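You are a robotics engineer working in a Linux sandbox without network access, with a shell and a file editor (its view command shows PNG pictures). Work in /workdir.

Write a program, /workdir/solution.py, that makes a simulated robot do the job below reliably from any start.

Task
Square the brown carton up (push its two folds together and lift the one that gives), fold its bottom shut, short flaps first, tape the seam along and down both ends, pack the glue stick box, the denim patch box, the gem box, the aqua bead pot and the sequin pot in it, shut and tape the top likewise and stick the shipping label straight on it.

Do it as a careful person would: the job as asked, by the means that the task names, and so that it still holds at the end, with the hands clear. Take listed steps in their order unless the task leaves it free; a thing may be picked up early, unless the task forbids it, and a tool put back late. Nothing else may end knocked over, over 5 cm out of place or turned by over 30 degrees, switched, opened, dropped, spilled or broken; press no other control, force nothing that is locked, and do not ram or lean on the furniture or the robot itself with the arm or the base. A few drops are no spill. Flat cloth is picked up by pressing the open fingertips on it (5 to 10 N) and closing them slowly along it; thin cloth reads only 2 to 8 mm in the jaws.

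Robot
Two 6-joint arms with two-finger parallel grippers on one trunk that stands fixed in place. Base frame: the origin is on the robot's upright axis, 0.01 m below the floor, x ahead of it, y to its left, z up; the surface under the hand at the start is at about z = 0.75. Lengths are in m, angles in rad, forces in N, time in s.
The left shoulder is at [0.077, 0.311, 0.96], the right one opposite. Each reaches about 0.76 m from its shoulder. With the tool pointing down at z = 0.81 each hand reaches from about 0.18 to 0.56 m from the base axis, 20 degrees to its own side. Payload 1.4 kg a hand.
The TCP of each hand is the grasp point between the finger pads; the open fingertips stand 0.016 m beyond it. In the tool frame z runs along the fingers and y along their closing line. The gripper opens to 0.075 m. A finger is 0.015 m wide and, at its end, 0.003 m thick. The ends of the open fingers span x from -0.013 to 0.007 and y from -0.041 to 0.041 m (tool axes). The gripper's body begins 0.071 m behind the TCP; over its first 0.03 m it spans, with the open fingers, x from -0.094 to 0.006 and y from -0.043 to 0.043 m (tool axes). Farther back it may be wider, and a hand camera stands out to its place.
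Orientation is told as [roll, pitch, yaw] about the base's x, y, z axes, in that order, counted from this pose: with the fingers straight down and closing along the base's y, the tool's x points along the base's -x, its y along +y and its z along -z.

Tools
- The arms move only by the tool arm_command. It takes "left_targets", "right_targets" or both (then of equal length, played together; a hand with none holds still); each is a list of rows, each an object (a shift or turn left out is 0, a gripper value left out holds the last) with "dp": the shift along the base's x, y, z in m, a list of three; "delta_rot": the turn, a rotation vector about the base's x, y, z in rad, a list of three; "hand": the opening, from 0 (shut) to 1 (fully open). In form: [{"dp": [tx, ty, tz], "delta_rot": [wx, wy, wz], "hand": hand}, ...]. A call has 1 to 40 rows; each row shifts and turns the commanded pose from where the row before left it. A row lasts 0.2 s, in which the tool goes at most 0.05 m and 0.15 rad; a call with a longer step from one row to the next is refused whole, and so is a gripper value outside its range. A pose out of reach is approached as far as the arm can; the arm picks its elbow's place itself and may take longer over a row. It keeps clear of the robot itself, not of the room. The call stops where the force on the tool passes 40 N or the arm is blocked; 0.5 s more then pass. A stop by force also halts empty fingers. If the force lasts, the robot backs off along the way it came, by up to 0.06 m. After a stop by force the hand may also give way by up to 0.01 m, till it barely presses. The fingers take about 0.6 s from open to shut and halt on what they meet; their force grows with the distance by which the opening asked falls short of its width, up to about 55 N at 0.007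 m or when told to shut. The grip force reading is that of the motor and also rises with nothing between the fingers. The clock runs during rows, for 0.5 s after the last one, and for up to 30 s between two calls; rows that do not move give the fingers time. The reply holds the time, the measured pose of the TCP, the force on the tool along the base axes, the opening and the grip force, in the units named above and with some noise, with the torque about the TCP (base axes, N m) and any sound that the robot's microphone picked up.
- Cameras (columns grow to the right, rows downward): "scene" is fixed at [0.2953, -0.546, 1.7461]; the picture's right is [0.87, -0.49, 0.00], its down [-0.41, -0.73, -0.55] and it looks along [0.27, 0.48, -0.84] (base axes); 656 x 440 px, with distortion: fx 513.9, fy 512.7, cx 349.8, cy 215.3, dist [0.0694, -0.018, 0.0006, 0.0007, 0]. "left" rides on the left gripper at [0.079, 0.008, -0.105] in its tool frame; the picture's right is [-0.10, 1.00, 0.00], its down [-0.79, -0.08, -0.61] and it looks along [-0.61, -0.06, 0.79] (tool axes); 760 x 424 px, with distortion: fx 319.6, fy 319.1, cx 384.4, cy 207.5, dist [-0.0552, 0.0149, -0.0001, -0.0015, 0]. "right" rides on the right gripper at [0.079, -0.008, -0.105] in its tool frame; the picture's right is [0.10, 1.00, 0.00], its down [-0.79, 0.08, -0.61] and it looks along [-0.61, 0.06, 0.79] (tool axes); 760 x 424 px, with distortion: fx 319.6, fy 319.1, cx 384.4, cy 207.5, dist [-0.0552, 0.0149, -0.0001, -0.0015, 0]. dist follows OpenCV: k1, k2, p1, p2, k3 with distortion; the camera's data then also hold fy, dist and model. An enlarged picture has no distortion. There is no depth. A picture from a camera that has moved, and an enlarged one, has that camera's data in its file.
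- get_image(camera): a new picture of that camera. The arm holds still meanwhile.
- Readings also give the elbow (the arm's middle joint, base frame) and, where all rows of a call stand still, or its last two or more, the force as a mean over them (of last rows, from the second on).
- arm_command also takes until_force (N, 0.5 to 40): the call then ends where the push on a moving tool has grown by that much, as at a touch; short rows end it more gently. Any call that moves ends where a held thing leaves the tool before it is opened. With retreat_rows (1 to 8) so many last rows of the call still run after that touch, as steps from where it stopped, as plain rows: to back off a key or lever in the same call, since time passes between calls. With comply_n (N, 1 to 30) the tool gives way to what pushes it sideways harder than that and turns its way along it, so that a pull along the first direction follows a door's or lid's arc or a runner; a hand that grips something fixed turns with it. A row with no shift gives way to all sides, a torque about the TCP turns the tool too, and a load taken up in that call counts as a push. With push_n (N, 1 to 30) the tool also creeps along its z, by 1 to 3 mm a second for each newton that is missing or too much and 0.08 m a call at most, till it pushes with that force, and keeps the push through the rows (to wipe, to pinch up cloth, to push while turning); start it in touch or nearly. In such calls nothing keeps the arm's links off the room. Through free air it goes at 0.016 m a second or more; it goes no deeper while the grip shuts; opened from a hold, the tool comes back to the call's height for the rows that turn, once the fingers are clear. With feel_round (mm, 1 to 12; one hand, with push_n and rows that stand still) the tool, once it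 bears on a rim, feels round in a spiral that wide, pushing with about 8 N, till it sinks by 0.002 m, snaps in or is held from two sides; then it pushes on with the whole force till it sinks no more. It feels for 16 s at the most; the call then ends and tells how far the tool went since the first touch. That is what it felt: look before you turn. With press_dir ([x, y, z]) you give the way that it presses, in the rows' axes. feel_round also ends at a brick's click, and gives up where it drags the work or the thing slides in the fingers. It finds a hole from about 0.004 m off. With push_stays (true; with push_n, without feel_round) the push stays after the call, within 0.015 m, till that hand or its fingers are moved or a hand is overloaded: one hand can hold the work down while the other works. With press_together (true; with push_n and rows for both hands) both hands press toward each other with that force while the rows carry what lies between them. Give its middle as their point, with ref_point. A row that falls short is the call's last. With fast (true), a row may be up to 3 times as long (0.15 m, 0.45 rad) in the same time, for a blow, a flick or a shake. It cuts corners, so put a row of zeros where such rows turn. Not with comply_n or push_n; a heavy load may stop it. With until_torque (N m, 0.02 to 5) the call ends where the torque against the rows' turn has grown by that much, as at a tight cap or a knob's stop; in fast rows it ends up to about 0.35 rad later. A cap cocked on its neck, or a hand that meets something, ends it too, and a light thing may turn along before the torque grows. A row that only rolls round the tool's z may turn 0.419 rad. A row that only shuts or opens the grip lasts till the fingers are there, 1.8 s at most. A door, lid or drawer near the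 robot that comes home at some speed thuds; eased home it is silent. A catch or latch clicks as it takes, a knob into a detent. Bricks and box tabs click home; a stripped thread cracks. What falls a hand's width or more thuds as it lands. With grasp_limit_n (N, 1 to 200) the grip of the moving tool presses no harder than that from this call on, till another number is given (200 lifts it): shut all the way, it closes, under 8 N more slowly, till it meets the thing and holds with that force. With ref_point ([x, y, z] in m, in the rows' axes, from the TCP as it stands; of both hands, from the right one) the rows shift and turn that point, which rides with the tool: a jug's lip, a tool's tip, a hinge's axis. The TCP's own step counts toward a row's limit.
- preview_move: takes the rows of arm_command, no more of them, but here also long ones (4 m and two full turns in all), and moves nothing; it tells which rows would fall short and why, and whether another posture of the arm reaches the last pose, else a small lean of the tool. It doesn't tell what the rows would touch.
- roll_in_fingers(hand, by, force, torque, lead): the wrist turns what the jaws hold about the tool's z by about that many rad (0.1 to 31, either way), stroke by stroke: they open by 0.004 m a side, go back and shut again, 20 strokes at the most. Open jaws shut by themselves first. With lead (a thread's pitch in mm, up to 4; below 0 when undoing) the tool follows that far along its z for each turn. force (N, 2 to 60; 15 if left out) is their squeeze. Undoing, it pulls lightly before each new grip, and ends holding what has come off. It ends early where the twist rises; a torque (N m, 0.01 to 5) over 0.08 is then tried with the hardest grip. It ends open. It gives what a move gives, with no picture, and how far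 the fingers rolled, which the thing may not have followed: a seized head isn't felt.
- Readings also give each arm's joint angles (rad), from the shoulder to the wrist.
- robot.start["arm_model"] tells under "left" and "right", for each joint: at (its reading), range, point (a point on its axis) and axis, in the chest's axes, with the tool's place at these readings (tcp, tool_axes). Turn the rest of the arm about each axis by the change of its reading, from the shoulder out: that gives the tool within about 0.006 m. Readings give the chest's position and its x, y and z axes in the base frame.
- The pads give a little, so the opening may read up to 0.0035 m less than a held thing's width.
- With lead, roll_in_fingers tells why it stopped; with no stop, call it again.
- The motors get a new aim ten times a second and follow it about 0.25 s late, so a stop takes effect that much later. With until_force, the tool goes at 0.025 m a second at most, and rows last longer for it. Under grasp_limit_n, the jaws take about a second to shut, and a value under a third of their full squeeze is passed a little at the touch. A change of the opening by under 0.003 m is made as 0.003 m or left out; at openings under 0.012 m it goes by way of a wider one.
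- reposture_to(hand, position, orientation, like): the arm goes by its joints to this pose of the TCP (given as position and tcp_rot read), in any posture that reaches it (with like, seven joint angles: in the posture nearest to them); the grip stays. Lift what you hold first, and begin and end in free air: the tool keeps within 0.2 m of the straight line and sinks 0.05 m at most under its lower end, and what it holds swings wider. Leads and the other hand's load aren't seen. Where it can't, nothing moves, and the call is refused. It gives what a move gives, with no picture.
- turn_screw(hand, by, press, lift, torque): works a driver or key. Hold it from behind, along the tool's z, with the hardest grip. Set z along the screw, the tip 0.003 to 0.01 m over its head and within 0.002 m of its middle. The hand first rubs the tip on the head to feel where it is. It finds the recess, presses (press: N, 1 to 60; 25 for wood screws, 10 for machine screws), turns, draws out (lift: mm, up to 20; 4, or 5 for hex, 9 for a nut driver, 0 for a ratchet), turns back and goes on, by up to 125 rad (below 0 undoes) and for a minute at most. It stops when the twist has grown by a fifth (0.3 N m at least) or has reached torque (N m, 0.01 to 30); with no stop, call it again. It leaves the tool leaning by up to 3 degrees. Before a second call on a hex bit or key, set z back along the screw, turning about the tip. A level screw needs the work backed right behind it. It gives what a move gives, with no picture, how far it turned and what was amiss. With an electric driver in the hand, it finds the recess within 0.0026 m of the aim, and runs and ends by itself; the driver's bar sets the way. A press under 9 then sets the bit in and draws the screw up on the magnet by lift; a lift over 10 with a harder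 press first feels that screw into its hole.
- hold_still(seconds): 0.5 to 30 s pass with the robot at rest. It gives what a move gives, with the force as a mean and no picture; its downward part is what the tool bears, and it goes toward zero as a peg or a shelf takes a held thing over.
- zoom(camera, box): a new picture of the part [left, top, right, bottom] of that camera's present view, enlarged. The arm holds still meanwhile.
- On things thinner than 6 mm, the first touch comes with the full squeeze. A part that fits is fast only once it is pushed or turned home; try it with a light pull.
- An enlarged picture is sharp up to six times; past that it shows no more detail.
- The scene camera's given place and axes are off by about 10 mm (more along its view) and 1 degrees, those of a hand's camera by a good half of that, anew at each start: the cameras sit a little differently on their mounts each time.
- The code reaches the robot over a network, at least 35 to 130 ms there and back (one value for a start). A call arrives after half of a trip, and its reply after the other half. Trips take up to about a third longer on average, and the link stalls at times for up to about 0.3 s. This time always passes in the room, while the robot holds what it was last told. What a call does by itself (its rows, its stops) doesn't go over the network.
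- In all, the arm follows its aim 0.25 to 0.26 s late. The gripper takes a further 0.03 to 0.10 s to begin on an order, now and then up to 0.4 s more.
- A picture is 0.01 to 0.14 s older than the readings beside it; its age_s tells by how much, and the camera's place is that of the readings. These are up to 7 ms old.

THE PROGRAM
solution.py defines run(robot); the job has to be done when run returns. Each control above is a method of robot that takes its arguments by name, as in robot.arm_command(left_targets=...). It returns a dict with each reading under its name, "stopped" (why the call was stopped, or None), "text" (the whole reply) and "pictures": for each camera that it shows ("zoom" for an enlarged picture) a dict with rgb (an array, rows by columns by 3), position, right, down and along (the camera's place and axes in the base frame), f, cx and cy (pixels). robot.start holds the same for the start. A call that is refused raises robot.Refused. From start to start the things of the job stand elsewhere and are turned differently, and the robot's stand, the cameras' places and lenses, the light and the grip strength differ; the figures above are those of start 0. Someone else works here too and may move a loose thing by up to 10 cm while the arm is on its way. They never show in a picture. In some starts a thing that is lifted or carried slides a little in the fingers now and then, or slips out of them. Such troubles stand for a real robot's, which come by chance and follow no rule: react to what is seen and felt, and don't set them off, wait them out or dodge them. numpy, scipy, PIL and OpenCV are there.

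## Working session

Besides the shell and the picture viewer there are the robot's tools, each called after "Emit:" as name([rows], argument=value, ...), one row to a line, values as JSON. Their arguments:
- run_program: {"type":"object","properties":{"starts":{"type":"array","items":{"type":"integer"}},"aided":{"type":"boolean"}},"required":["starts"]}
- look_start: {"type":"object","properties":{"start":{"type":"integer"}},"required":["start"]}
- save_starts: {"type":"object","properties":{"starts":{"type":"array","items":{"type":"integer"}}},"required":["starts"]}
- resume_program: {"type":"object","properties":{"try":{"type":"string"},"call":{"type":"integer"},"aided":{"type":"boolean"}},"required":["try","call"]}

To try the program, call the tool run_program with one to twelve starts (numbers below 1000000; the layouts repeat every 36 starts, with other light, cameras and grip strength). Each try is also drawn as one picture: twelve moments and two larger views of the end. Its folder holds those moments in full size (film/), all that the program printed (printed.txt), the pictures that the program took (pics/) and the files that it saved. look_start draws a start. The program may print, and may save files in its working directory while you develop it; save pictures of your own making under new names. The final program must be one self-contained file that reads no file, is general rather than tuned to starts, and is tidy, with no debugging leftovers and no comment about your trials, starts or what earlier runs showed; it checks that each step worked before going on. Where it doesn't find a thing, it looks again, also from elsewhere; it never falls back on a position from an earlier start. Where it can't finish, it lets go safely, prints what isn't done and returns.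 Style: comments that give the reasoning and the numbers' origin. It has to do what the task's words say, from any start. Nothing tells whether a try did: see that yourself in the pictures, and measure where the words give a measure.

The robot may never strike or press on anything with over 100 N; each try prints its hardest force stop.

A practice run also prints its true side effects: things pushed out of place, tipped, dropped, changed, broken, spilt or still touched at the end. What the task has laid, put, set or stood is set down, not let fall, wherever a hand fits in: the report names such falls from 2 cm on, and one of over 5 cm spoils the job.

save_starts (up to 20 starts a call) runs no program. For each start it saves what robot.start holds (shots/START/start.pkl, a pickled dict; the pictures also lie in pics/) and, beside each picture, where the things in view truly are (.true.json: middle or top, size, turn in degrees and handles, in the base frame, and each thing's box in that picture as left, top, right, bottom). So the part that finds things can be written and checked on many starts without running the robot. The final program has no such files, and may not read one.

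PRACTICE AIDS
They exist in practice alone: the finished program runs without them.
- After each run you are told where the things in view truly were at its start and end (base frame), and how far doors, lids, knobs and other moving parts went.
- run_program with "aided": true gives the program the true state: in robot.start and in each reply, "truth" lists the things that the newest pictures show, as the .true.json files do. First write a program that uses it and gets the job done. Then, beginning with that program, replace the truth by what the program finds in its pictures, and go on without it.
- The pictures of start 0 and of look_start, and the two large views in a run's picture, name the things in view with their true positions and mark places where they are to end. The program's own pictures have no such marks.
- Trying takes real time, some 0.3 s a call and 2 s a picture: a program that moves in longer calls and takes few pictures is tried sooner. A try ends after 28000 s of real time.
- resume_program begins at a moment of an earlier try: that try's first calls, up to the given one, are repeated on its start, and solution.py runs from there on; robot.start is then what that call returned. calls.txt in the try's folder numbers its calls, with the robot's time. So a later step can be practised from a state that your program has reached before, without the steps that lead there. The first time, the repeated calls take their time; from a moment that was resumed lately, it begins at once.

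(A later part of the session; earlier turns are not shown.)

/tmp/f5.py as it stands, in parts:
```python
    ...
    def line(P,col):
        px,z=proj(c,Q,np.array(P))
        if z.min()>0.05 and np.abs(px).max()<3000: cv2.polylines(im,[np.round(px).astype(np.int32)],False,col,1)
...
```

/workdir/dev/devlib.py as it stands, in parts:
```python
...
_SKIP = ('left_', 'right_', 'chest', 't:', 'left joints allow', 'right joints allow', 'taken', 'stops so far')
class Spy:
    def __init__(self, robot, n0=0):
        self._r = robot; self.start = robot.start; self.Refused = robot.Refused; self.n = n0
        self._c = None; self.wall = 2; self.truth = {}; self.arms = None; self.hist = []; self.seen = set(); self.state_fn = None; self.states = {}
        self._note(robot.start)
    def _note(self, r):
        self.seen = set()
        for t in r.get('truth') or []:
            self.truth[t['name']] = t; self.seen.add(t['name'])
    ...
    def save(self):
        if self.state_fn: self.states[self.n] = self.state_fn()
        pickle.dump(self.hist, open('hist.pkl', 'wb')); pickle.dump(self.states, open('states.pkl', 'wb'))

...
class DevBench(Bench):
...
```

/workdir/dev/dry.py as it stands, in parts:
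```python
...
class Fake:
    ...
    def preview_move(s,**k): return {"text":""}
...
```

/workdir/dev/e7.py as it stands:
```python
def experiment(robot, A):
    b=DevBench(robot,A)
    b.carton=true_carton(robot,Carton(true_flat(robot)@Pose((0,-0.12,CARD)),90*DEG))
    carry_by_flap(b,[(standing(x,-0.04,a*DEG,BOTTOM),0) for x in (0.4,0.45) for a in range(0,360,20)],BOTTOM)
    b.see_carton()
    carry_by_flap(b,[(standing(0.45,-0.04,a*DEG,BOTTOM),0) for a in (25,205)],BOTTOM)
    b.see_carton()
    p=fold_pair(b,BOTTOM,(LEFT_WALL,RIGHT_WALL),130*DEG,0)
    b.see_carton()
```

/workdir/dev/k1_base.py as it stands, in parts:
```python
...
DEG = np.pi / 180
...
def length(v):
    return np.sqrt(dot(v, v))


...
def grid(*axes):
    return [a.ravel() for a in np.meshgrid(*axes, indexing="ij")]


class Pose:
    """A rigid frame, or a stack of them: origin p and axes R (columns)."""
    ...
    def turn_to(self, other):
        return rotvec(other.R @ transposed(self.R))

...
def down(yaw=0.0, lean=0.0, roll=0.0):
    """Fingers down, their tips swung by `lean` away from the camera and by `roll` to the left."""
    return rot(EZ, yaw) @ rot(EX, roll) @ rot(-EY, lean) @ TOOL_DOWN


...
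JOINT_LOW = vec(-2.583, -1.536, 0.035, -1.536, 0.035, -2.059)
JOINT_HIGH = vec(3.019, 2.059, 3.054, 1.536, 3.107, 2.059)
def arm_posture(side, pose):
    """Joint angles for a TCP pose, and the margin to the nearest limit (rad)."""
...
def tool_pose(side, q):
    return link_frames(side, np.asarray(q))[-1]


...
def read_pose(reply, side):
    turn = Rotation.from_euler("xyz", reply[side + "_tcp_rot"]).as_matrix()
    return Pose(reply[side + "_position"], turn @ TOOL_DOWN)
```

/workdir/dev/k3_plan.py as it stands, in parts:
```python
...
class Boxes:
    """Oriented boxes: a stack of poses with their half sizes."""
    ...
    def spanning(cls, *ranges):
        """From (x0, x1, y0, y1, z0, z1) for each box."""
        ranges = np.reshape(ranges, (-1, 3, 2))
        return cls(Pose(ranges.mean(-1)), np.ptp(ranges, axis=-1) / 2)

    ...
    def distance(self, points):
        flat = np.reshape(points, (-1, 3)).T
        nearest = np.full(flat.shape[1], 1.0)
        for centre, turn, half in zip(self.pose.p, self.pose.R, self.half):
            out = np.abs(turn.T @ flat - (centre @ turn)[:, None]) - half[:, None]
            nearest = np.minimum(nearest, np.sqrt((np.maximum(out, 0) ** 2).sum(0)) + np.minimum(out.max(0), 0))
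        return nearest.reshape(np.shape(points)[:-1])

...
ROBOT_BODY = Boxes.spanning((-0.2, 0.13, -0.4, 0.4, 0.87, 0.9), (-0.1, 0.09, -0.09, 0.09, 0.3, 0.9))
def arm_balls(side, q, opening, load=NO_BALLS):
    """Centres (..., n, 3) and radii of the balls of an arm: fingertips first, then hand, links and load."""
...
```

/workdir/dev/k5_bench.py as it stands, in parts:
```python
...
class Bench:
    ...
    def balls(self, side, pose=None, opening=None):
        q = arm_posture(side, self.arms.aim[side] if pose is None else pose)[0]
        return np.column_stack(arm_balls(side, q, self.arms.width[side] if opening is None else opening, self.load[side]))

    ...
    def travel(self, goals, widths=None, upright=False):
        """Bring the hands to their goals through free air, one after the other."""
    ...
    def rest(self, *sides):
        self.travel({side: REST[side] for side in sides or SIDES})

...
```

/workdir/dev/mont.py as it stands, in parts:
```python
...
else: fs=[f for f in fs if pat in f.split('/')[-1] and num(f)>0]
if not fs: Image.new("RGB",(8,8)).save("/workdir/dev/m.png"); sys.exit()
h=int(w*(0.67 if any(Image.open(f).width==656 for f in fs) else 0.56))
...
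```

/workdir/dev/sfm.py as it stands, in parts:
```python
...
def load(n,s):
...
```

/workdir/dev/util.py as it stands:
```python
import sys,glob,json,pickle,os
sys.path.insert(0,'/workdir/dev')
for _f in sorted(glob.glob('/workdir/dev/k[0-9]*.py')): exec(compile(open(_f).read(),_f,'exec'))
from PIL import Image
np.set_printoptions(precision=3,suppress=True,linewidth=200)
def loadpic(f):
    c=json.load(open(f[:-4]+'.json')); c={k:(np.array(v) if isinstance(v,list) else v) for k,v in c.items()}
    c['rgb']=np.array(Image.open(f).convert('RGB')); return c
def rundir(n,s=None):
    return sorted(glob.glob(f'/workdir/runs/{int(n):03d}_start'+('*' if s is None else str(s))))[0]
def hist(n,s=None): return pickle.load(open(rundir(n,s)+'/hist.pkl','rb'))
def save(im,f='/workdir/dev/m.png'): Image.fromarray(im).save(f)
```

```bash
cd /workdir && cat > /tmp/a.py <<'E'
exec(open('/workdir/dev/util.py').read())
h=hist(32)[-1]
for P in (read_pose(h,RIGHT),Pose(*h['sent'][RIGHT])):
    q,m=arm_posture(RIGHT,P); c,r=arm_balls(RIGHT,q,0.035); d=ROBOT_BODY.distance(c)-r
    print(q,m,[(i,c[i],round(d[i],3)) for i in np.argsort(d)[:4]])
for f in glob.glob('/workdir/runs/*/hist.pkl'):
    for h in pickle.load(open(f,'rb')):
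        if 'would meet' in h['text']: print(f,h['n'],[l for l in h['text'].split('\n') if 'would' in l][0][:200])
E
python3 /tmp/a.py; grep -rh -A3 "prev" runs/*/log.txt runs/*/printed.txt | head -10 | cut -c1-400
```

```text
[1.004 0.05  2.531 0.115 2.731 0.878] 0.37563376960455797 [(np.int64(31), array([ 0.178, -0.116,  0.85 ]), np.float64(0.023)), (np.int64(32), array([ 0.196, -0.114,  0.884]), np.float64(0.054)), (np.int64(30), array([ 0.192, -0.092,  0.981]), np.float64(0.067)), (np.int64(33), array([ 0.214, -0.114,  0.912]), np.float64(0.073))]
[ 1.14   0.139  2.456 -0.165  2.653  0.704] 0.4535260785978492 [(np.int64(31), array([ 0.173, -0.054,  0.854]), np.float64(0.017)), (np.int64(32), array([ 0.189, -0.052,  0.888]), np.float64(0.047)), (np.int64(30), array([ 0.179, -0.043,  0.987]), np.float64(0.064)), (np.int64(33), array([ 0.206, -0.05 ,  0.917]), np.float64(0.066))]
/workdir/runs/032_start28/hist.pkl 32 right hand out of reach, approached as far as the arm can: row 16 (row 16: the arm would meet the robot's body; short by 0.011 m and 0.122 rad)
/workdir/runs/009_start27/hist.pkl 1 left hand out of reach, approached as far as the arm can: row 13 (row 13: the arm would meet the robot's body; short by 0.036 m and 0.052 rad)
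/workdir/runs/018_start24/hist.pkl 8 left hand out of reach, approached as far as the arm can: row 2 (row 2: the arm would meet the other arm; short by 0.006 m and 0.017 rad)
/workdir/runs/018_start24/hist.pkl 9 left hand out of reach, approached as far as the arm can: row 1 (row 1: the arm would meet the other arm; short by 0.008 m and 0.0 rad)
/workdir/runs/029_start28/hist.pkl 44 right hand out of reach, approached as far as the arm can: row 5 (row 5: the arm would meet the other arm; short by 0.003 m and 0.0 rad)
/workdir/runs/015_start24/hist.pkl 2 right hand out of reach, approached as far as the arm can: row 2 (row 2: the arm would meet the robot's body; short by 0.01 m and 0.0 rad)
```

```bash
cd /workdir && cat > dev/e9.py <<'E'
def experiment(robot, A):
    b=DevBench(robot,A); rng=np.random.default_rng(1); out=[]
    for phase in (0,1):
        if phase: b.travel({LEFT:Pose((0.45,0.0,0.98),down(-40*DEG,35*DEG))})
        else: b.rest()
        q0=arm_posture(RIGHT,A.sent[RIGHT])[0]
        Q=rng.uniform(np.maximum(JOINT_LOW+0.1,(-0.9,-0.6,0.6,-9,0.25,-9)),np.minimum(JOINT_HIGH-0.1,(1.5,9,9,9,2.9,9)),(60000,6))
        ob=b.balls(LEFT,A.sent[LEFT])
        def clear(Q):
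            c,r=arm_balls(RIGHT,Q,0.075)
            return (ROBOT_BODY.distance(c)-r).min(-1),(length(c[...,None,:]-ob[:,:3])-r[:,None]-ob[:,3]).min((-1,-2)),c
        P=tool_pose(RIGHT,Q); Q=Q[(P.p[:,0]>0.18)&(P.p[:,2]>0.74)&(P.p[:,2]<1.15)&(P.R[:,2,2]<0.2)][:8000]
        d=clear(Q)
        Q=Q[(d[phase]<0.0)&(d[phase]>-0.02)&(d[1-phase]>0.06)][:110]
        for q in Q:
            qs=q0+(q-q0)*(1-(1-np.linspace(0,1,31)[1:,None])**1.6); Ps=tool_pose(RIGHT,qs); last=A.sent[RIGHT]; rows=[]
            for p in Ps: rows.append({'dp':(p.p-last.p).tolist(),'delta_rot':last.turn_to(p).tolist()}); last=p
            try: r=robot._r.preview_move(right_targets=rows)
            except robot.Refused as e: r={'text':str(e)}
            out.append((phase,qs,arm_posture(LEFT,read_pose(A.reply,LEFT))[0],r['text']))
    pickle.dump(out,open('prev.pkl','wb'))
E
dev/B e9.py 28
```

```text
dry calls 3 worst margin (np.float64(0.134), 1, 'left', array([0.234, 0.479, 1.023]))
```

Emit:
run_program(starts=[28], aided=true)

```text
start 28: the program ran to its end; ended at 0 s after 0 calls; force stops 0; side effects: none; picture: runs/033_start28/film.png
truly, at the start (base frame, m): brown carton middle [0.493, 0.022, 0.75], turned -91.0 degrees; glue stick box middle [0.617, 0.331, 0.768], turned -80.0 degrees; brown carton inside top [0.449, 0.023, 0.836], turned -91.0 degrees; denim patch box middle [0.538, 0.317, 0.767], turned -80.0 degrees; gem box middle [0.458, 0.303, 0.769], turned -80.0 degrees; aqua bead pot middle [0.373, 0.334, 0.775], turned -80.0 degrees; sequin pot middle [0.389, 0.245, 0.775], turned -80.0 degrees; shipping label middle [0.673, -0.267, 0.823], turned -87.0 degrees; brown carton back bottom flap middle [0.396, -0.145, 0.76], turned to 0.0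 degrees (shut 90.0, open 0.0); brown carton front bottom flap middle [0.4, 0.024, 0.75], turned to 0.0 degrees (shut 90.0, open 0.0); brown carton right bottom flap middle [0.399, -0.181, 0.753], turned to -0.0 degrees (shut 90.0, open 0.0); brown carton left bottom flap middle [0.404, 0.059, 0.757], turned to 0.0 degrees (shut 90.0, open 0.0); brown carton back wall middle [0.49, -0.147, 0.76], turned to 178.0 degrees (shut 90.0, open 0.0); brown carton right wall middle [0.489, -0.183, 0.753], turned to 2.0 degrees (shut 90.0, open 0.0); brown carton left wall middle [0.494, 0.057, 0.757], turned to 2.0 degrees (shut 90.0, open 0.0); brown carton back top flap middle [0.583, -0.15, 0.76], turned to 0.0 degrees (shut 90.0, open 0.0)
truly, at the end (base frame, m): brown carton middle [0.493, 0.022, 0.75], turned -91.0 degrees; glue stick box middle [0.617, 0.331, 0.768], turned -80.0 degrees; brown carton inside top [0.449, 0.023, 0.836], turned -91.0 degrees; denim patch box middle [0.538, 0.317, 0.767], turned -80.0 degrees; gem box middle [0.458, 0.303, 0.769], turned -80.0 degrees; aqua bead pot middle [0.373, 0.334, 0.775], turned -80.0 degrees; sequin pot middle [0.389, 0.245, 0.775], turned -80.0 degrees; shipping label middle [0.673, -0.267, 0.823], turned -87.0 degrees; brown carton back bottom flap middle [0.396, -0.145, 0.76], turned to 0.0 degrees (shut 90.0, open 0.0); brown carton front bottom flap middle [0.4, 0.024, 0.75], turned to 0.0 degrees (shut 90.0, open 0.0); brown carton right bottom flap middle [0.399, -0.181, 0.753], turned to -0.0 degrees (shut 90.0, open 0.0); brown carton left bottom flap middle [0.404, 0.059, 0.757], turned to 0.0 degrees (shut 90.0, open 0.0); brown carton back wall middle [0.49, -0.147, 0.76], turned to 178.0 degrees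 (shut 90.0, open 0.0); brown carton right wall middle [0.489, -0.183, 0.753], turned to 2.0 degrees (shut 90.0, open 0.0); brown carton left wall middle [0.494, 0.057, 0.757], turned to 2.0 degrees (shut 90.0, open 0.0); brown carton back top flap middle [0.583, -0.15, 0.76], turned to 0.0 degrees (shut 90.0, open 0.0)
truly, parts that move: brown carton back bottom flap turns from 90 (shut) to 0 (open) degrees: 0 at the start, 0 to 0 on the way, 0 at the end; brown carton front bottom flap turns from 90 (shut) to 0 (open) degrees: 0 at the start, 0 to 0 on the way, 0 at the end; brown carton right bottom flap turns from 90 (shut) to 0 (open) degrees: -0 at the start, -0 to -0 on the way, -0 at the end; brown carton left bottom flap turns from 90 (shut) to 0 (open) degrees: 0 at the start, 0 to 0 on the way, 0 at the end; brown carton back wall turns from 90 (shut) to 0 (open) degrees: 178 at the start, 178 to 178 on the way, 178 at the end; brown carton right wall turns from 90 (shut) to 0 (open) degrees: 2 at the start, 2 to 2 on the way, 2 at the end; brown carton left wall turns from 90 (shut) to 0 (open) degrees: 2 at the start, 2 to 2 on the way, 2 at the end; brown carton back top flap turns from 90 (shut) to 0 (open) degrees: 0 at the start, 0 to 0 on the way, 0 at the end
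['b=DevBench(robot,A); rng=np.random.default_rng(1); out=[]', "if getattr(robot, 'saved', None): vars(self).update(unplain(robot.saved))", "TypeError: 'function' object is not iterable"]
```

```bash
cd /workdir && tail -1 runs/033_start28/log.txt; python3 -c "
import pickle
o=pickle.load(open('runs/033_start28/prev.pkl','rb'))
for x in o[::45]: print(x[0],x[3][:500]); print()
"
```

```text
real time 0Traceback (most recent call last):
  File "<string>", line 3, in <module>
    o=pickle.load(open('runs/033_start28/prev.pkl','rb'))
                  ~~~~^^^^^^^^^^^^^^^^^^^^^^^^^^^^^^^^^^
FileNotFoundError: [Errno 2] No such file or directory: 'runs/033_start28/prev.pkl'
```

```bash
cd /workdir && sed -i 's/^class Spy:/class Spy:\n    saved = None/' dev/devlib.py && dev/B e9.py 28
```

```text
dry calls 3 worst margin (np.float64(0.134), 1, 'left', array([0.234, 0.479, 1.023]))
```

Emit:
run_program(starts=[28], aided=true)

```text
start 28: the program ran to its end; ended at 27 s after 223 calls; force stops 0; side effects: none; picture: runs/034_start28/film.png
truly, at the start (base frame, m): brown carton middle [0.493, 0.022, 0.75], turned -91.0 degrees; glue stick box middle [0.617, 0.331, 0.768], turned -80.0 degrees; brown carton inside top [0.449, 0.023, 0.836], turned -91.0 degrees; denim patch box middle [0.538, 0.317, 0.767], turned -80.0 degrees; gem box middle [0.458, 0.303, 0.769], turned -80.0 degrees; aqua bead pot middle [0.373, 0.334, 0.775], turned -80.0 degrees; sequin pot middle [0.389, 0.245, 0.775], turned -80.0 degrees; shipping label middle [0.673, -0.267, 0.823], turned -87.0 degrees; brown carton back bottom flap middle [0.396, -0.145, 0.76], turned to 0.0 degrees (shut 90.0, open 0.0); brown carton front bottom flap middle [0.4, 0.024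, 0.75], turned to 0.0 degrees (shut 90.0, open 0.0); brown carton right bottom flap middle [0.399, -0.181, 0.753], turned to -0.0 degrees (shut 90.0, open 0.0); brown carton left bottom flap middle [0.404, 0.059, 0.757], turned to 0.0 degrees (shut 90.0, open 0.0); brown carton back wall middle [0.49, -0.147, 0.76], turned to 178.0 degrees (shut 90.0, open 0.0); brown carton right wall middle [0.489, -0.183, 0.753], turned to 2.0 degrees (shut 90.0, open 0.0); brown carton left wall middle [0.494, 0.057, 0.757], turned to 2.0 degrees (shut 90.0, open 0.0); brown carton back top flap middle [0.583, -0.15, 0.76], turned to 0.0 degrees (shut 90.0, open 0.0)
truly, at the end (base frame, m): brown carton middle [0.493, 0.022, 0.75], turned -91.0 degrees; glue stick box middle [0.617, 0.331, 0.768], turned -80.0 degrees; brown carton inside top [0.449, 0.023, 0.836], turned -91.0 degrees; denim patch box middle [0.538, 0.317, 0.767], turned -80.0 degrees; gem box middle [0.458, 0.303, 0.769], turned -80.0 degrees; aqua bead pot middle [0.373, 0.334, 0.775], turned -80.0 degrees; sequin pot middle [0.389, 0.245, 0.775], turned -80.0 degrees; shipping label middle [0.673, -0.267, 0.823], turned -87.0 degrees; brown carton left bottom flap middle [0.404, 0.059, 0.757], turned to 0.0 degrees (shut 90.0, open 0.0); brown carton left wall middle [0.494, 0.057, 0.757], turned to 2.0 degrees (shut 90.0, open 0.0); brown carton front bottom flap middle [0.4, 0.024, 0.75], turned to 0.0 degrees (shut 90.0, open 0.0); brown carton left top flap middle [0.584, 0.056, 0.757], turned to 0.0 degrees (shut 90.0, open 0.0); brown carton front top flap middle [0.587, 0.02, 0.75], turned to 0.0 degrees (shut 90.0, open 0.0); brown carton back bottom flap middle [0.396, -0.145, 0.76], turned to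 0.0 degrees (shut 90.0, open 0.0); brown carton back wall middle [0.49, -0.147, 0.76], turned to 178.0 degrees (shut 90.0, open 0.0); brown carton right bottom flap middle [0.399, -0.181, 0.753], turned to -0.0 degrees (shut 90.0, open 0.0)
truly, parts that move: brown carton back bottom flap turns from 90 (shut) to 0 (open) degrees: 0 at the start, 0 to 0 on the way, 0 at the end; brown carton front bottom flap turns from 90 (shut) to 0 (open) degrees: 0 at the start, 0 to 0 on the way, 0 at the end; brown carton right bottom flap turns from 90 (shut) to 0 (open) degrees: -0 at the start, -0 to -0 on the way, -0 at the end; brown carton left bottom flap turns from 90 (shut) to 0 (open) degrees: 0 at the start, 0 to 0 on the way, 0 at the end; brown carton back wall turns from 90 (shut) to 0 (open) degrees: 178 at the start, 178 to 178 on the way, 178 at the end; brown carton right wall turns from 90 (shut) to 0 (open) degrees: 2 at the start, 2 to 2 on the way, 2 at the end; brown carton left wall turns from 90 (shut) to 0 (open) degrees: 2 at the start, 2 to 2 on the way, 2 at the end; brown carton back top flap turns from 90 (shut) to 0 (open) degrees: 0 at the start, 0 to 0 on the way, 0 at the end
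```

```bash
cd /workdir && tail -1 runs/034_start28/log.txt; python3 -c "
import pickle
o=pickle.load(open('runs/034_start28/prev.pkl','rb'))
for x in o[::45]: print(x[0],x[3][:400]); print()
"
```

```text
real time 51
0 right hand would fall short: row 27 (row 27: the arm would meet the robot's body; short by 0.004 m and 0.035 rad; no clear posture reaches the last pose from here)

0 every row is in reach

0 right hand would fall short: row 24, 25, 26, 27, 28 (row 24: the arm would meet the robot's body; short by 0.007 m and 0.052 rad; no clear posture reaches the last pose from here; it does with the tool turned by [-0.07, 0.244, -0.087] rad about the base axes)

1 right hand would fall short: row 15, 16, 17, 18, 19, 20, 21, 22, 23, 24, 25, 26, 27, 28, 29, 30 (row 15: the arm would meet the other arm; short by 0.02 m and 0.035 rad; no clear posture reaches the last pose from here)

1 right hand would fall short: row 17, 18, 19, 20, 21, 22, 23, 24, 25, 26, 27, 28, 29 (row 17: the arm would meet the other arm; short by 0.005 m and 0.017 rad; another posture of the arm reaches the last pose)
```

```bash
cd /workdir && cat > /tmp/a.py <<'E'
exec(open('/workdir/dev/util.py').read())
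import re,collections
o=pickle.load(open('runs/034_start28/prev.pkl','rb'))
D=[collections.defaultdict(list),collections.defaultdict(list)]
grp=lambda i:'fin' if i<24 else 'rack' if i<28 else 'body' if i<31 else 'cam' if i<34 else ('J4','link','J5')[i-34] if i<37 else 'fore' if i<41 else 'up'
for ph,qs,ql,t in o:
    m=re.search(r'\(row (\d+): ([^;]*);',t)
    k=int(m[1])-1 if m else None
    if m and 'meet' not in m[2]: continue
    c,r=arm_balls(RIGHT,qs,0.075); cl,rl=arm_balls(LEFT,ql,0.075)
    j=k if m else 29
    if ph==0:
        d=ROBOT_BODY.distance(c)-r; i=d[j].argmin()
        if m and 'body' not in m[2]: continue
        D[0][grp(i)].append((int(d[j].min()*1000),int(d[j-1].min()*1000) if m else 'ok',*np.round(c[j,i],2).tolist()))
    else:
        if m and 'other' not in m[2]: continue
        d=length(c[:,:,None]-cl)-r[:,None]-rl; i,l=np.unravel_index(d[j].argmin(),d[j].shape)
        D[1][tuple(sorted((grp(i),grp(l))))].append((int(d[j].min()*1000),int(d[j-1].min()*1000) if m else 'ok'))
for d in D:
    for k,v in d.items(): v=sorted(v,key=lambda x:-x[0]); print(k,len(v),v[:5],'...',v[-2:])
E
python3 /tmp/a.py
```

```text
fin 27 [(48, 52, 0.18, -0.31, 0.83), (45, 54, 0.18, -0.21, 0.94), (43, 54, 0.18, -0.21, 0.94), (41, 47, 0.18, -0.31, 0.85), (34, 39, 0.18, -0.25, 0.87)] ... [(-15, 'ok', 0.09, -0.11, 0.9), (-18, -18, 0.12, -0.33, 0.87)]
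cam 60 [(64, 59, 0.17, -0.37, 0.78), (62, 56, 0.18, -0.19, 0.8), (60, 63, 0.22, -0.13, 0.91), (51, 57, 0.12, -0.34, 0.98), (50, 44, 0.19, -0.14, 0.81)] ... [(-24, -30, 0.11, -0.16, 0.87), (-31, -37, 0.12, -0.19, 0.87)]
up 1 [(-6, 'ok', 0.14, -0.16, 0.94)] ... [(-6, 'ok', 0.14, -0.16, 0.94)]
J4 11 [(45, 57, 0.22, -0.14, 0.85), (27, 35, 0.21, -0.22, 0.88), (25, 34, 0.19, -0.2, 0.95), (18, 25, 0.18, -0.18, 0.95), (17, 27, 0.2, 0.07, 0.88)] ... [(-9, -2, 0.16, -0.04, 0.92), (-9, 'ok', 0.16, 0.06, 0.92)]
J5 2 [(23, 33, 0.17, 0.14, 0.96), (-13, 'ok', 0.13, -0.08, 0.93)] ... [(23, 33, 0.17, 0.14, 0.96), (-13, 'ok', 0.13, -0.08, 0.93)]
body 6 [(55, 62, 0.22, -0.16, 0.9), (44, 49, 0.19, -0.12, 0.81), (12, 19, 0.17, -0.06, 0.92), (7, 12, 0.17, -0.19, 0.89), (-18, -17, 0.11, 0.1, 0.92)] ... [(-18, -17, 0.11, 0.1, 0.92), (-19, 'ok', 0.15, -0.12, 0.9)]
rack 2 [(15, 24, 0.16, 0.07, 0.9), (7, 6, 0.13, -0.26, 0.93)] ... [(15, 24, 0.16, 0.07, 0.9), (7, 6, 0.13, -0.26, 0.93)]
fore 1 [(8, 17, 0.18, 0.17, 0.9)] ... [(8, 17, 0.18, 0.17, 0.9)]
('body', 'fin') 11 [(-3, 0), (-4, -5), (-5, 0), (-9, 'ok'), (-15, -7)] ... [(-38, -22), (-38, -27)]
('cam', 'fin') 14 [(1, 'ok'), (0, 'ok'), (0, 'ok'), (-4, 'ok'), (-5, 'ok')] ... [(-34, -5), (-38, -10)]
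('J5', 'fin') 19 [(10, 15), (7, -2), (4, 'ok'), (2, 'ok'), (2, 5)] ... [(-22, -11), (-27, -5)]
('fin', 'rack') 10 [(1, -6), (1, 18), (-6, 'ok'), (-8, 'ok'), (-8, -10)] ... [(-21, -19), (-22, -24)]
('fin', 'fin') 24 [(8, 10), (4, 'ok'), (1, 'ok'), (0, 'ok'), (0, 'ok')] ... [(-20, 'ok'), (-25, 'ok')]
('J5', 'body') 5 [(5, 'ok'), (1, 'ok'), (1, 'ok'), (-14, -13), (-25, -9)] ... [(-14, -13), (-25, -9)]
('body', 'cam') 1 [(-17, 'ok')] ... [(-17, 'ok')]
('fin', 'fore') 3 [(10, 18), (5, 9), (4, 6)] ... [(5, 9), (4, 6)]
('J4', 'fin') 11 [(10, 20), (9, 18), (7, 'ok'), (7, 14), (7, 14)] ... [(-8, 16), (-10, 13)]
('J4', 'J5') 2 [(4, 'ok'), (-3, 2)] ... [(4, 'ok'), (-3, 2)]
('J5', 'cam') 3 [(2, 'ok'), (-9, 'ok'), (-29, -13)] ... [(-9, 'ok'), (-29, -13)]
('cam', 'cam') 1 [(-12, 'ok')] ... [(-12, 'ok')]
('cam', 'rack') 2 [(2, 'ok'), (-23, -23)] ... [(2, 'ok'), (-23, -23)]
('J5', 'J5') 4 [(0, 5), (-28, -5), (-29, -12), (-30, -5)] ... [(-29, -12), (-30, -5)]
```

```bash
cd /workdir && cat > /tmp/a.py <<'E'
exec(open('/workdir/dev/util.py').read())
import re
from scipy.optimize import differential_evolution
o=pickle.load(open('runs/034_start28/prev.pkl','rb'))
ok=[];bad=[]
for ph,qs,ql,t in o:
    m=re.search(r'\(row (\d+): ([^;]*);',t)
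    if ph: continue
    k=int(m[1])-1 if m else 30
    ok+=list(qs[max(0,k-3):k])
    if m and 'body' in m[2]: bad.append(qs[k])
bad.append(arm_posture(RIGHT,read_pose(hist(32)[-1],RIGHT))[0]+(0.03,0,0,0,0,0))
keep=np.r_[0:31,34:44]
co,r=arm_balls(RIGHT,np.array(ok),0.075); cb,_=arm_balls(RIGHT,np.array(bad),0.075); co,cb,r=co[:,keep],cb[:,keep],r[keep]
def ds(x):
    B=Boxes.spanning((-0.2,x[0],-x[1],x[1],x[2],x[3]),(-0.2,x[4],-x[5],x[5],0.3,x[6]))
    return (B.distance(co)-r).min(-1),(B.distance(cb)-r)
def f(x):
    a,b=ds(x); return np.minimum(np.maximum(-a,0),.02).sum()/3+np.minimum(np.maximum(b.min(-1),0),.02).sum()
x=differential_evolution(f,[(0.08,0.22),(0.1,0.5),(0.7,0.9),(0.86,1.0),(0,0.2),(0,0.4),(0.7,1.2)],seed=0,maxiter=60,polish=False).x
a,b=ds(x); print(x,len(a),len(b),np.sort(a)[:8])
for j in np.argsort(-b.min(-1))[:22]: i=b[j].argmin(); print(round(b[j,i],3),i,cb[j,i],bad[j])
E
python3 /tmp/a.py
```

```text
[0.158 0.408 0.797 0.861 0.064 0.301 1.045] 330 72 [-0.029 -0.027 -0.024 -0.017 -0.016 -0.015 -0.014 -0.013]
0.053 19 [ 0.227 -0.413  0.801] [-0.74   0.644  2.165  1.06   0.849 -0.936]
0.048 38 [ 0.137 -0.357  1.078] [-0.637  0.572  2.636 -0.344  0.512  0.159]
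0.045 38 [ 0.15  -0.325  1.08 ] [-0.268  0.547  2.626 -0.073  0.574  0.416]
0.038 38 [ 0.13  -0.343  1.085] [-0.553  0.461  2.633 -0.111  0.62  -0.578]
0.025 38 [ 0.107 -0.337  1.094] [-0.669  0.288  2.671 -0.086  0.896  0.325]
0.02 38 [ 0.107 -0.319  1.096] [-0.39   0.225  2.518  0.506  0.611 -0.554]
0.018 38 [ 0.111 -0.271  1.095] [ 0.514  0.279  2.706 -0.224  2.304  0.692]
0.017 38 [ 0.109 -0.267  1.094] [0.595 0.285 2.528 0.284 2.274 1.232]
0.016 38 [ 0.09  -0.329  1.098] [-0.779  0.156  2.497  0.77   0.688 -0.049]
0.013 38 [ 0.115 -0.23   1.082] [0.901 0.516 2.275 0.679 2.231 0.721]
0.01 38 [ 0.078 -0.322  1.1  ] [-0.872  0.062  2.622  0.057  0.61  -0.209]
0.01 38 [ 0.092 -0.269  1.098] [0.767 0.174 2.395 1.253 2.307 0.808]
0.01 38 [ 0.096 -0.257  1.095] [0.872 0.26  2.386 0.045 2.095 0.873]
0.007 38 [ 0.091 -0.253  1.095] [ 0.981  0.263  2.444 -0.517  1.22   0.225]
0.007 38 [ 0.082 -0.273  1.099] [0.893 0.106 2.422 1.216 2.786 1.817]
0.006 38 [ 0.077 -0.294  1.1  ] [ 0.342 -0.017  2.798 -0.083  1.409  0.632]
0.006 38 [ 0.078 -0.273  1.099] [ 0.974  0.091  2.856 -0.663  2.352  1.544]
0.006 38 [ 0.074 -0.277  1.1  ] [1.034 0.05  2.531 0.115 2.731 0.878]
0.005 38 [ 0.071 -0.301  1.1  ] [-0.085 -0.064  2.679  0.252  0.684 -0.487]
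0.005 38 [ 0.111 -0.21   1.072] [1.053 0.64  1.933 0.921 2.574 0.781]
0.004 38 [ 0.066 -0.296  1.099] [ 0.617 -0.094  2.725 -0.12   1.933  0.77 ]
0.003 38 [ 0.06  -0.3    1.099] [ 0.791 -0.146  2.749 -0.175  1.871  0.229]
```

```bash
cd /workdir && cat >> /tmp/a.py <<'E'
E
python3 - <<'E'
s=open('/tmp/a.py').read()
s=s[:s.index('keep=np.r_')]
exec(s)
import matplotlib; matplotlib.use('Agg'); import matplotlib.pyplot as plt
co,r=arm_balls(RIGHT,np.array(ok),0.075); cb,_=arm_balls(RIGHT,np.array(bad),0.075)
fig,ax=plt.subplots(2,3,figsize=(15,9))
for j,(nm,ids) in enumerate((('cam',[31]),('fin+rack',list(range(18,28))),('J4,J5',[34,36]))):
    for c,col in ((co,'g.'),(cb,'rx')):
        p=c[:,ids]; p=p[np.arange(len(p)),p[...,0].argmin(1)]; p=p[p[:,0]<0.26]
        ax[0,j].plot(p[:,0],p[:,2],col); ax[1,j].plot(p[:,0],p[:,1],col)
    ax[0,j].set_title(nm); ax[0,j].grid(); ax[1,j].grid()
plt.tight_layout(); plt.savefig('/workdir/dev/m.png',dpi=75)
E
```

```text
Traceback (most recent call last):
  File "<stdin>", line 4, in <module>
ModuleNotFoundError: No module named 'matplotlib'
```

View /workdir/dev/m.png

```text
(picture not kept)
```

```bash
cd /workdir && python3 - <<'E'
s=open('/tmp/a.py').read()
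s=s[:s.index('keep=np.r_')]
exec(s)
co,r=arm_balls(RIGHT,np.array(ok),0.075); cb,_=arm_balls(RIGHT,np.array(bad),0.075)
im=np.full((760,1200,3),255,np.uint8)
for j,(nm,ids) in enumerate((('cam',[31]),('fin+rack',list(range(18,28))),('J4,J5',[34,36]))):
    X=lambda x:int(j*400+(x-0.05)*1800)
    for x in (0.1,0.15,0.2,0.25): cv2.line(im,(X(x),0),(X(x),760),(200,200,200)); cv2.putText(im,f'{x}',(X(x),30),0,.4,(0,0,0))
    for z in (0.8,0.9,1.0): cv2.line(im,(0,int((1.08-z)*1100)),(1200,int((1.08-z)*1100)),(200,200,200))
    for y in (-0.3,0): cv2.line(im,(0,int(520-y*500)),(1200,int(520-y*500)),(200,200,200))
    for c,col in ((co,(0,170,0)),(cb,(255,0,0))):
        p=c[:,ids]; p=p[np.arange(len(p)),p[...,0].argmin(1)]; p=p[p[:,0]<0.26]
        for a in p: cv2.circle(im,(X(a[0]),int((1.08-a[2])*1100)),3,col,-1); cv2.circle(im,(X(a[0]),int(520-a[1]*500)),3,col,-1)
    cv2.putText(im,nm,(j*400+5,14),0,.5,(0,0,0))
save(im)
E
```

```text
(no output)
```

View /workdir/dev/m.png

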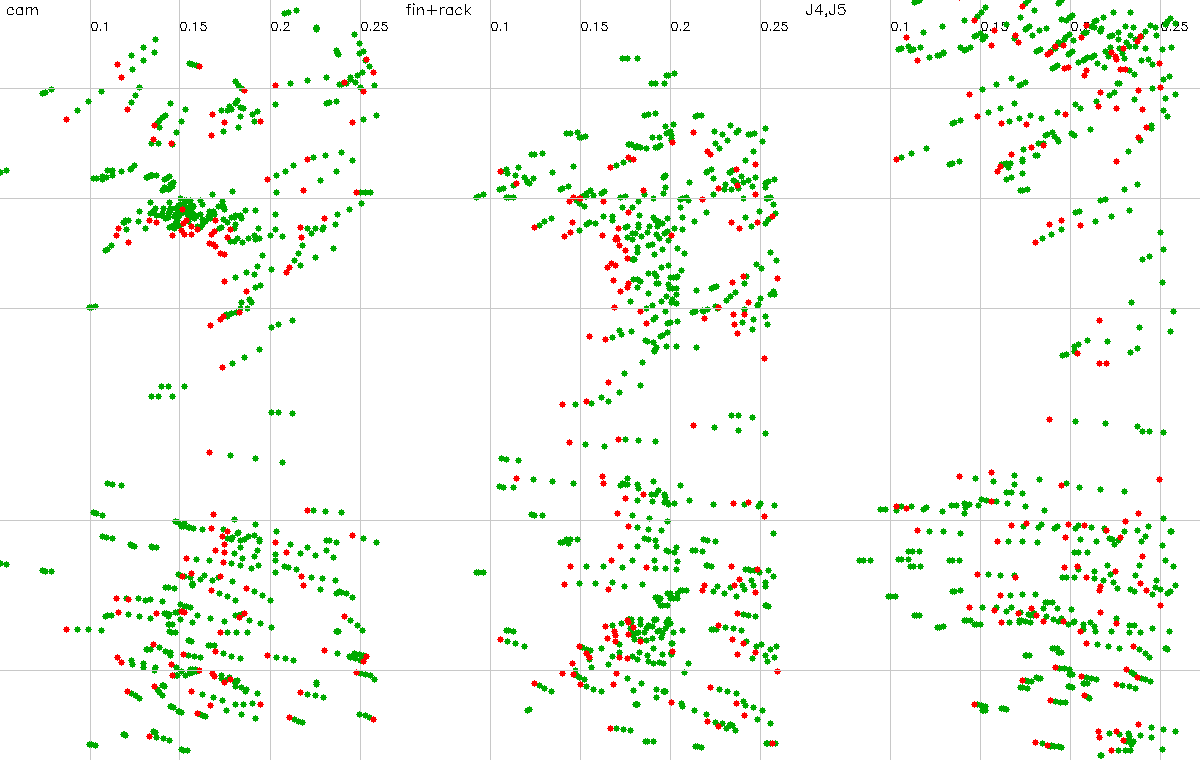

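```bash
cd /workdir && python3 - <<'E'
s=open('/tmp/a.py').read()
s=s.replace('np.r_[0:31,34:44]','np.r_[0:41]').replace("(-0.2,x[0],-x[1],x[1],x[2],x[3]),(-0.2,x[4],-x[5],x[5],0.3,x[6])","(-0.2,x[0],-x[1],x[1],0.3,x[2]),(0.06-x[3],0.06+x[3],-0.3-x[4],-0.3+x[4],0.3,x[5])").replace("[(0.08,0.22),(0.1,0.5),(0.7,0.9),(0.86,1.0),(0,0.2),(0,0.4),(0.7,1.2)]","[(0.1,0.2),(0.3,0.6),(0.8,0.92),(0,0.1),(0,0.1),(0.9,1.1)]").replace('[:22]','[:12]')
exec(s)
E
```

```text
[0.16  0.42  0.85  0.056 0.018 0.993] 330 72 [-0.028 -0.027 -0.025 -0.023 -0.02  -0.014 -0.013 -0.012]
0.016 0 [ 0.179 -0.291  0.858] [0.767 0.174 2.395 1.253 2.307 0.808]
0.01 31 [ 0.135 -0.248  0.953] [ 0.261 -0.249  2.517  0.744  2.038  0.456]
0.008 4 [0.172 0.05  0.854] [ 1.292  0.395  1.852  0.615  1.62  -0.942]
0.008 10 [0.163 0.083 0.868] [ 1.37   0.569  1.647  0.681  1.986 -0.273]
0.005 22 [0.181 0.174 0.845] [ 1.439  0.755  2.092 -1.032  2.408 -1.589]
0.003 26 [ 0.173 -0.276  0.866] [ 0.429  0.771  2.325  1.24   2.163 -1.4  ]
0.002 31 [ 0.133 -0.432  0.879] [-0.74   0.644  2.165  1.06   0.849 -0.936]
0.002 3 [ 0.168 -0.23   0.851] [-0.178 -0.507  2.799  0.738  1.245  1.413]
0.002 31 [ 0.169 -0.263  0.88 ] [-0.268  0.547  2.626 -0.073  0.574  0.416]
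0.001 22 [ 0.171 -0.28   0.863] [-0.438 -0.174  2.824  1.024  0.596  1.744]
0.001 18 [ 0.177 -0.013  0.822] [1.125 0.479 2.1   0.473 1.867 0.087]
0.001 31 [ 0.116 -0.275  1.022] [ 0.63  -0.236  2.406  1.044  2.022  0.053]
```

```bash
cd /workdir && python3 - <<'E'
import re
s=open('dev/k3_plan.py').read()
s=re.sub(r'ROBOT_BODY = .*\n','''# The stand and the two arms' bases, as preview_move outlines them.
ROBOT_BODY = Boxes.spanning((-0.2, 0.16, -0.42, 0.42, 0.3, 0.85),
                            (0.01, 0.11, 0.25, 0.35, 0.85, 1.0), (0.01, 0.11, -0.35, -0.25, 0.85, 1.0))
''',s)
open('dev/k3_plan.py','w').write(s)
E
dev/B e7.py 28 026 30
```

```text
resume 026_start28 30
> carry the carton scores [0.46, 0.46, 0.53]
>     right margin 0.24 z[ 0.91  0.41 -0.  ] cam[ 0.41 -0.91 -0.  ] -> z[ 0.49  0.09 -0.87] cam[-0.85 -0.15 -0.5 ]
> carry the carton scores [0.24, 0.29, 0.45]
>     right margin 0.32 z[-0.16  0.62 -0.77] cam[ 0.19 -0.74 -0.64] -> z[ 0.56  0.31 -0.77] cam[-0.67 -0.37 -0.64]
> fold the flaps scores [0.62]
>     right margin 0.27 z[ 0.09  0.95 -0.29] cam[-0.39 -0.24 -0.89] -> z[ 0.29  0.59 -0.75] cam[-0.09 -0.77 -0.63]
>     left margin 0.66 z[ 0.44 -0.78 -0.45] cam[-0.23  0.38 -0.89] -> z[ 0.17 -0.3  -0.94] cam[-0.47  0.81 -0.34]
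dry calls 22 worst margin (np.float64(0.075), 9, 'right', array([ 0.375, -0.054,  1.129]))
```

Emit:
resume_program(try="026_start28", call=30, aided=true)

```text
start 28: the program ran to its end; ended at 183 s after 25 calls; force stops 0; side effects: order carton back bottom is still touched; order carton right bottom is still touched; order carton front bottom is still touched; picture: runs/035_start28/film.png
truly, at the start (base frame, m): brown carton middle [0.493, 0.022, 0.75], turned -91.0 degrees; glue stick box middle [0.617, 0.331, 0.768], turned -80.0 degrees; brown carton inside top [0.449, 0.023, 0.836], turned -91.0 degrees; denim patch box middle [0.538, 0.317, 0.767], turned -80.0 degrees; gem box middle [0.458, 0.303, 0.769], turned -80.0 degrees; aqua bead pot middle [0.373, 0.334, 0.775], turned -80.0 degrees; sequin pot middle [0.389, 0.245, 0.775], turned -80.0 degrees; shipping label middle [0.673, -0.267, 0.823], turned -87.0 degrees; brown carton back bottom flap middle [0.396, -0.145, 0.76], turned to 0.0 degrees (shut 90.0, open 0.0); brown carton front bottom flap middle [0.4, 0.024, 0.75], turned to 0.0 degrees (shut 90.0, open 0.0); brown carton right bottom flap middle [0.399, -0.181, 0.753], turned to -0.0 degrees (shut 90.0, open 0.0); brown carton left bottom flap middle [0.404, 0.059, 0.757], turned to 0.0 degrees (shut 90.0, open 0.0); brown carton back wall middle [0.49, -0.147, 0.76], turned to 178.0 degrees (shut 90.0, open 0.0); brown carton right wall middle [0.489, -0.183, 0.753], turned to 2.0 degrees (shut 90.0, open 0.0); brown carton left wall middle [0.494, 0.057, 0.757], turned to 2.0 degrees (shut 90.0, open 0.0); brown carton back top flap middle [0.583, -0.15, 0.76], turned to 0.0 degrees (shut 90.0, open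 0.0)
truly, at the end (base frame, m): brown carton middle [0.564, 0.032, 0.884], turned -157.0 degrees; brown carton inside top [0.598, -0.048, 0.929], turned -157.0 degrees; denim patch box middle [0.539, 0.325, 0.767], turned -82.0 degrees; sequin pot middle [0.389, 0.246, 0.775], turned -80.0 degrees; shipping label middle [0.673, -0.267, 0.823], turned -87.0 degrees; brown carton back wall middle [0.432, -0.077, 0.884], turned to 165.0 degrees (shut 90.0, open 0.0); brown carton right bottom flap middle [0.388, -0.07, 0.974], turned to 3.0 degrees (shut 90.0, open 0.0); brown carton back bottom flap middle [0.433, -0.078, 0.978], turned to -2.2 degrees (shut 90.0, open 0.0); brown carton right wall middle [0.387, -0.068, 0.884], turned to 15.0 degrees (shut 90.0, open 0.0); brown carton front bottom flap middle [0.564, 0.033, 0.978], turned to -1.4 degrees (shut 90.0, open 0.0); brown carton left wall middle [0.61, 0.023, 0.884], turned to 15.0 degrees (shut 90.0, open 0.0); brown carton back top flap middle [0.432, -0.077, 0.791], turned to 0.1 degrees (shut 90.0, open 0.0); brown carton left bottom flap middle [0.609, 0.024, 0.974], turned to 1.2 degrees (shut 90.0, open 0.0); brown carton right top flap middle [0.387, -0.068, 0.795], turned to -0.0 degrees (shut 90.0, open 0.0); brown carton front top flap middle [0.563, 0.034, 0.791], turned to -3.1 degrees (shut 90.0, open 0.0); brown carton left top flap middle [0.61, 0.023, 0.795], turned to -0.0 degrees (shut 90.0, open 0.0)
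truly, parts that move: brown carton back bottom flap turns from 90 (shut) to 0 (open) degrees: 0 at the start, -2.2 to 0.8 on the way, -2.2 at the end; brown carton front bottom flap turns from 90 (shut) to 0 (open) degrees: 0 at the start, -1.5 to 0.1 on the way, -1.4 at the end; brown carton right bottom flap turns from 90 (shut) to 0 (open) degrees: -0 at the start, -1.3 to 4.8 on the way, 3 at the end; brown carton left bottom flap turns from 90 (shut) to 0 (open) degrees: 0 at the start, 0 to 4.1 on the way, 1.2 at the end; brown carton back wall turns from 90 (shut) to 0 (open) degrees: 178 at the start, 45 to 178 on the way, 165 at the end; brown carton right wall turns from 90 (shut) to 0 (open) degrees: 2 at the start, 2 to 135 on the way, 15 at the end; brown carton left wall turns from 90 (shut) to 0 (open) degrees: 2 at the start, 2 to 135 on the way, 15 at the end; brown carton back top flap turns from 90 (shut) to 0 (open) degrees: 0 at the start, 0 to 0.3 on the way, 0.1 at the end
```

```bash
cd /workdir && dev/L zoom 3 520
```

```text
runs/035_start28
true_carton residual 0.0032142532686231877
> carry the carton scores [0.46, 0.46, 0.55]
> right margin 0.24 z[0.91 0.41 0. ] cam[0.41 -0.91 0. ] -> z[0.49 0.09 -0.87] cam[-0.85 -0.15 -0.5 ]
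#31 | L[0.27 0.378 1.058] e[0 -2 -2] r[-1 0 0] F[4 1 4] w0.0 C[0.486, 0.024, 0.75] y-96 t0 W=93.9
#32 | R[0.334 0.133 0.919] e[1 -1 -3] r[-1 0 0] F[-1 2 4] w35.0
#33 | R[0.383 0.125 0.919] e[1 -3 -4] r[-1 0 0] F[-4 -6 5] w35.0
#34 | R[0.384 0.127 0.917] e[1 -1 -6] r[-1 1 0] F[-3 -6 4] w3.0 C[0.486, 0.025, 0.75] y-96 t0 W=93.7
#35 | R[0.5 -0.116 0.998] e[0 -6 1] r[-1 0 -1] F[10 6 5] w3.0 C[0.392, 0.047, 0.885] y-170 t90 W=87.0
#36 | R[0.501 -0.113 0.998] e[1 -3 1] r[0 0 0] F[10 5 5] w35.0 C[0.391, 0.047, 0.884] y-169 t90 W=87.0
#37 | R[0.502 -0.112 1.046] e[2 -1 -1] r[0 0 0] F[-12 -5 -8] w35.0
 carton [0.403 -0.039 0.884] moved [3. 1. 1.] [-0. 0. 1.] corner 87.0 [[0, 0, 1, 0], [1, 0, 0, 0]]
> carry the carton scores [0.19, 0.43, 0.55]
> right margin 0.24 z[-0.07 0.5 -0.87] cam[0.11 -0.86 -0.5 ] -> z[0.46 0.19 -0.87] cam[-0.8 -0.32 -0.5 ]
#39 | L[0.268 0.38 1.058] e[-2 0 -2] r[0 0 0] F[4 1 4] w0.0
#40 | R[0.286 -0.087 1.043] e[0 -1 -1] r[0 0 1] F[6 3 5] w35.0
#41 | R[0.285 -0.087 0.993] e[-1 -1 -1] r[0 0 1] F[7 2 4] w35.0
#42 | R[0.287 -0.086 0.993] e[1 0 -2] r[0 0 0] F[5 2 3] w3.0 C[0.387, 0.048, 0.884] y-169 t90 W=87.6
#43 | R[0.371 0.062 0.992] e[-4 1 -1] r[0 1 1] F[5 5 3] w3.0 C[0.536, 0.013, 0.885] y127 t90 W=77.3
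#44 | R[0.372 0.062 0.991] e[-4 1 -2] r[0 1 1] F[0 0 0] w35.0 C[0.536, 0.014, 0.884] y127 t90 W=77.4
#45 | R[0.375 0.065 1.042] e[-1 3 -1] r[0 0 0] F[-7 -12 -8] w35.0
 carton [0.456 -0.021 0.884] moved [6. 19. 1.] [0. 0. 12.] corner 77.4 [[0, 0, 1, 0], [1, 0, 0, 0]]
> fold the flaps scores [0.7]
> left margin 0.42 z[0.34 -0.73 -0.6 ] cam[-0.33 0.5 -0.8 ] -> z[0.09 -0.15 -0.98] cam[-0.49 0.85 -0.17]
> right margin 0.18 z[0.05 0.98 -0.21] cam[-0.7 -0.12 -0.71] -> z[0.21 0.62 -0.75] cam[-0.48 -0.61 -0.63]
#47 | L[0.369 0.115 0.996] e[-2 9 -9] r[1 2 2] F[1 6 3] w0.0
#48 | R[0.538 -0.161 0.989] e[1 -7 -9] r[0 1 0] F[-1 1 2] w0.0
#49 | L[0.378 0.089 1.007] e[-1 -1 -2] r[0 1 0] F[-7 3 -4] w0.0 | R[0.529 -0.138 1.005] e[0 0 3] r[0 -1 0] F[13 -5 3] w0.0 C[0.534, 0.023, 0.884] y129 t90 W=77.4
#50 | L[0.387 0.065 1. ] e[-4 3 -5] r[1 1 0] F[-9 6 -5] w0.0 | R[0.519 -0.113 0.996] e[2 -3 -3] r[0 0 0] F[15 -4 3] w0.0 C[0.517, 0.02, 0.884] y156 t90 lb=4 rb=5 W=52.5
#51 | L[0.399 0.038 0.989] e[-3 0 1] r[0 0 0] F[-9 8 -4] w0.0 | R[0.51 -0.089 0.979] e[3 -2 -3] r[0 0 0] F[14 -2 2] w0.0 C[0.525, 0.021, 0.884] y175 t90 lb=3 rb=4 W=34.0
#52 | L[0.406 0.024 0.963] e[-2 0 0] r[0 0 0] F[-10 7 -4] w0.0 | R[0.501 -0.074 0.955] e[0 -1 -3] r[0 1 0] F[12 -1 0] w0.0 C[0.538, 0.057, 0.884] y-158 t90 W=28.4
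#53 | L[0.415 0.017 0.948] e[6 -4 15] r[-2 -2 0] F[-8 9 0] w0.0 | R[0.501 -0.073 0.928] e[1 -2 -2] r[0 0 0] F[13 1 2] w0.0 C[0.557, 0.041, 0.884] y-157 t90 W=19.8
#54 | L[0.425 0.011 0.948] e[20 -20 41] r[-6 -7 0] F[-9 8 8] w0.0 | R[0.511 -0.084 0.914] e[6 -3 11] r[1 -1 0] F[2 -2 5] w0.0 C[0.564, 0.032, 0.884] y-157 t90 rb=3 W=15.0
#55 zoom scene C[0.564, 0.032, 0.884] y-157 t90 ft=-3 rb=3 W=15.0
 carton [0.498 -0.022 0.884] moved [42. -1. -0.] [-0. -0. 77.] corner 15.2 [[-1, 3, -2, 1], [-3, 0, 0, 0]]
real time 69
```

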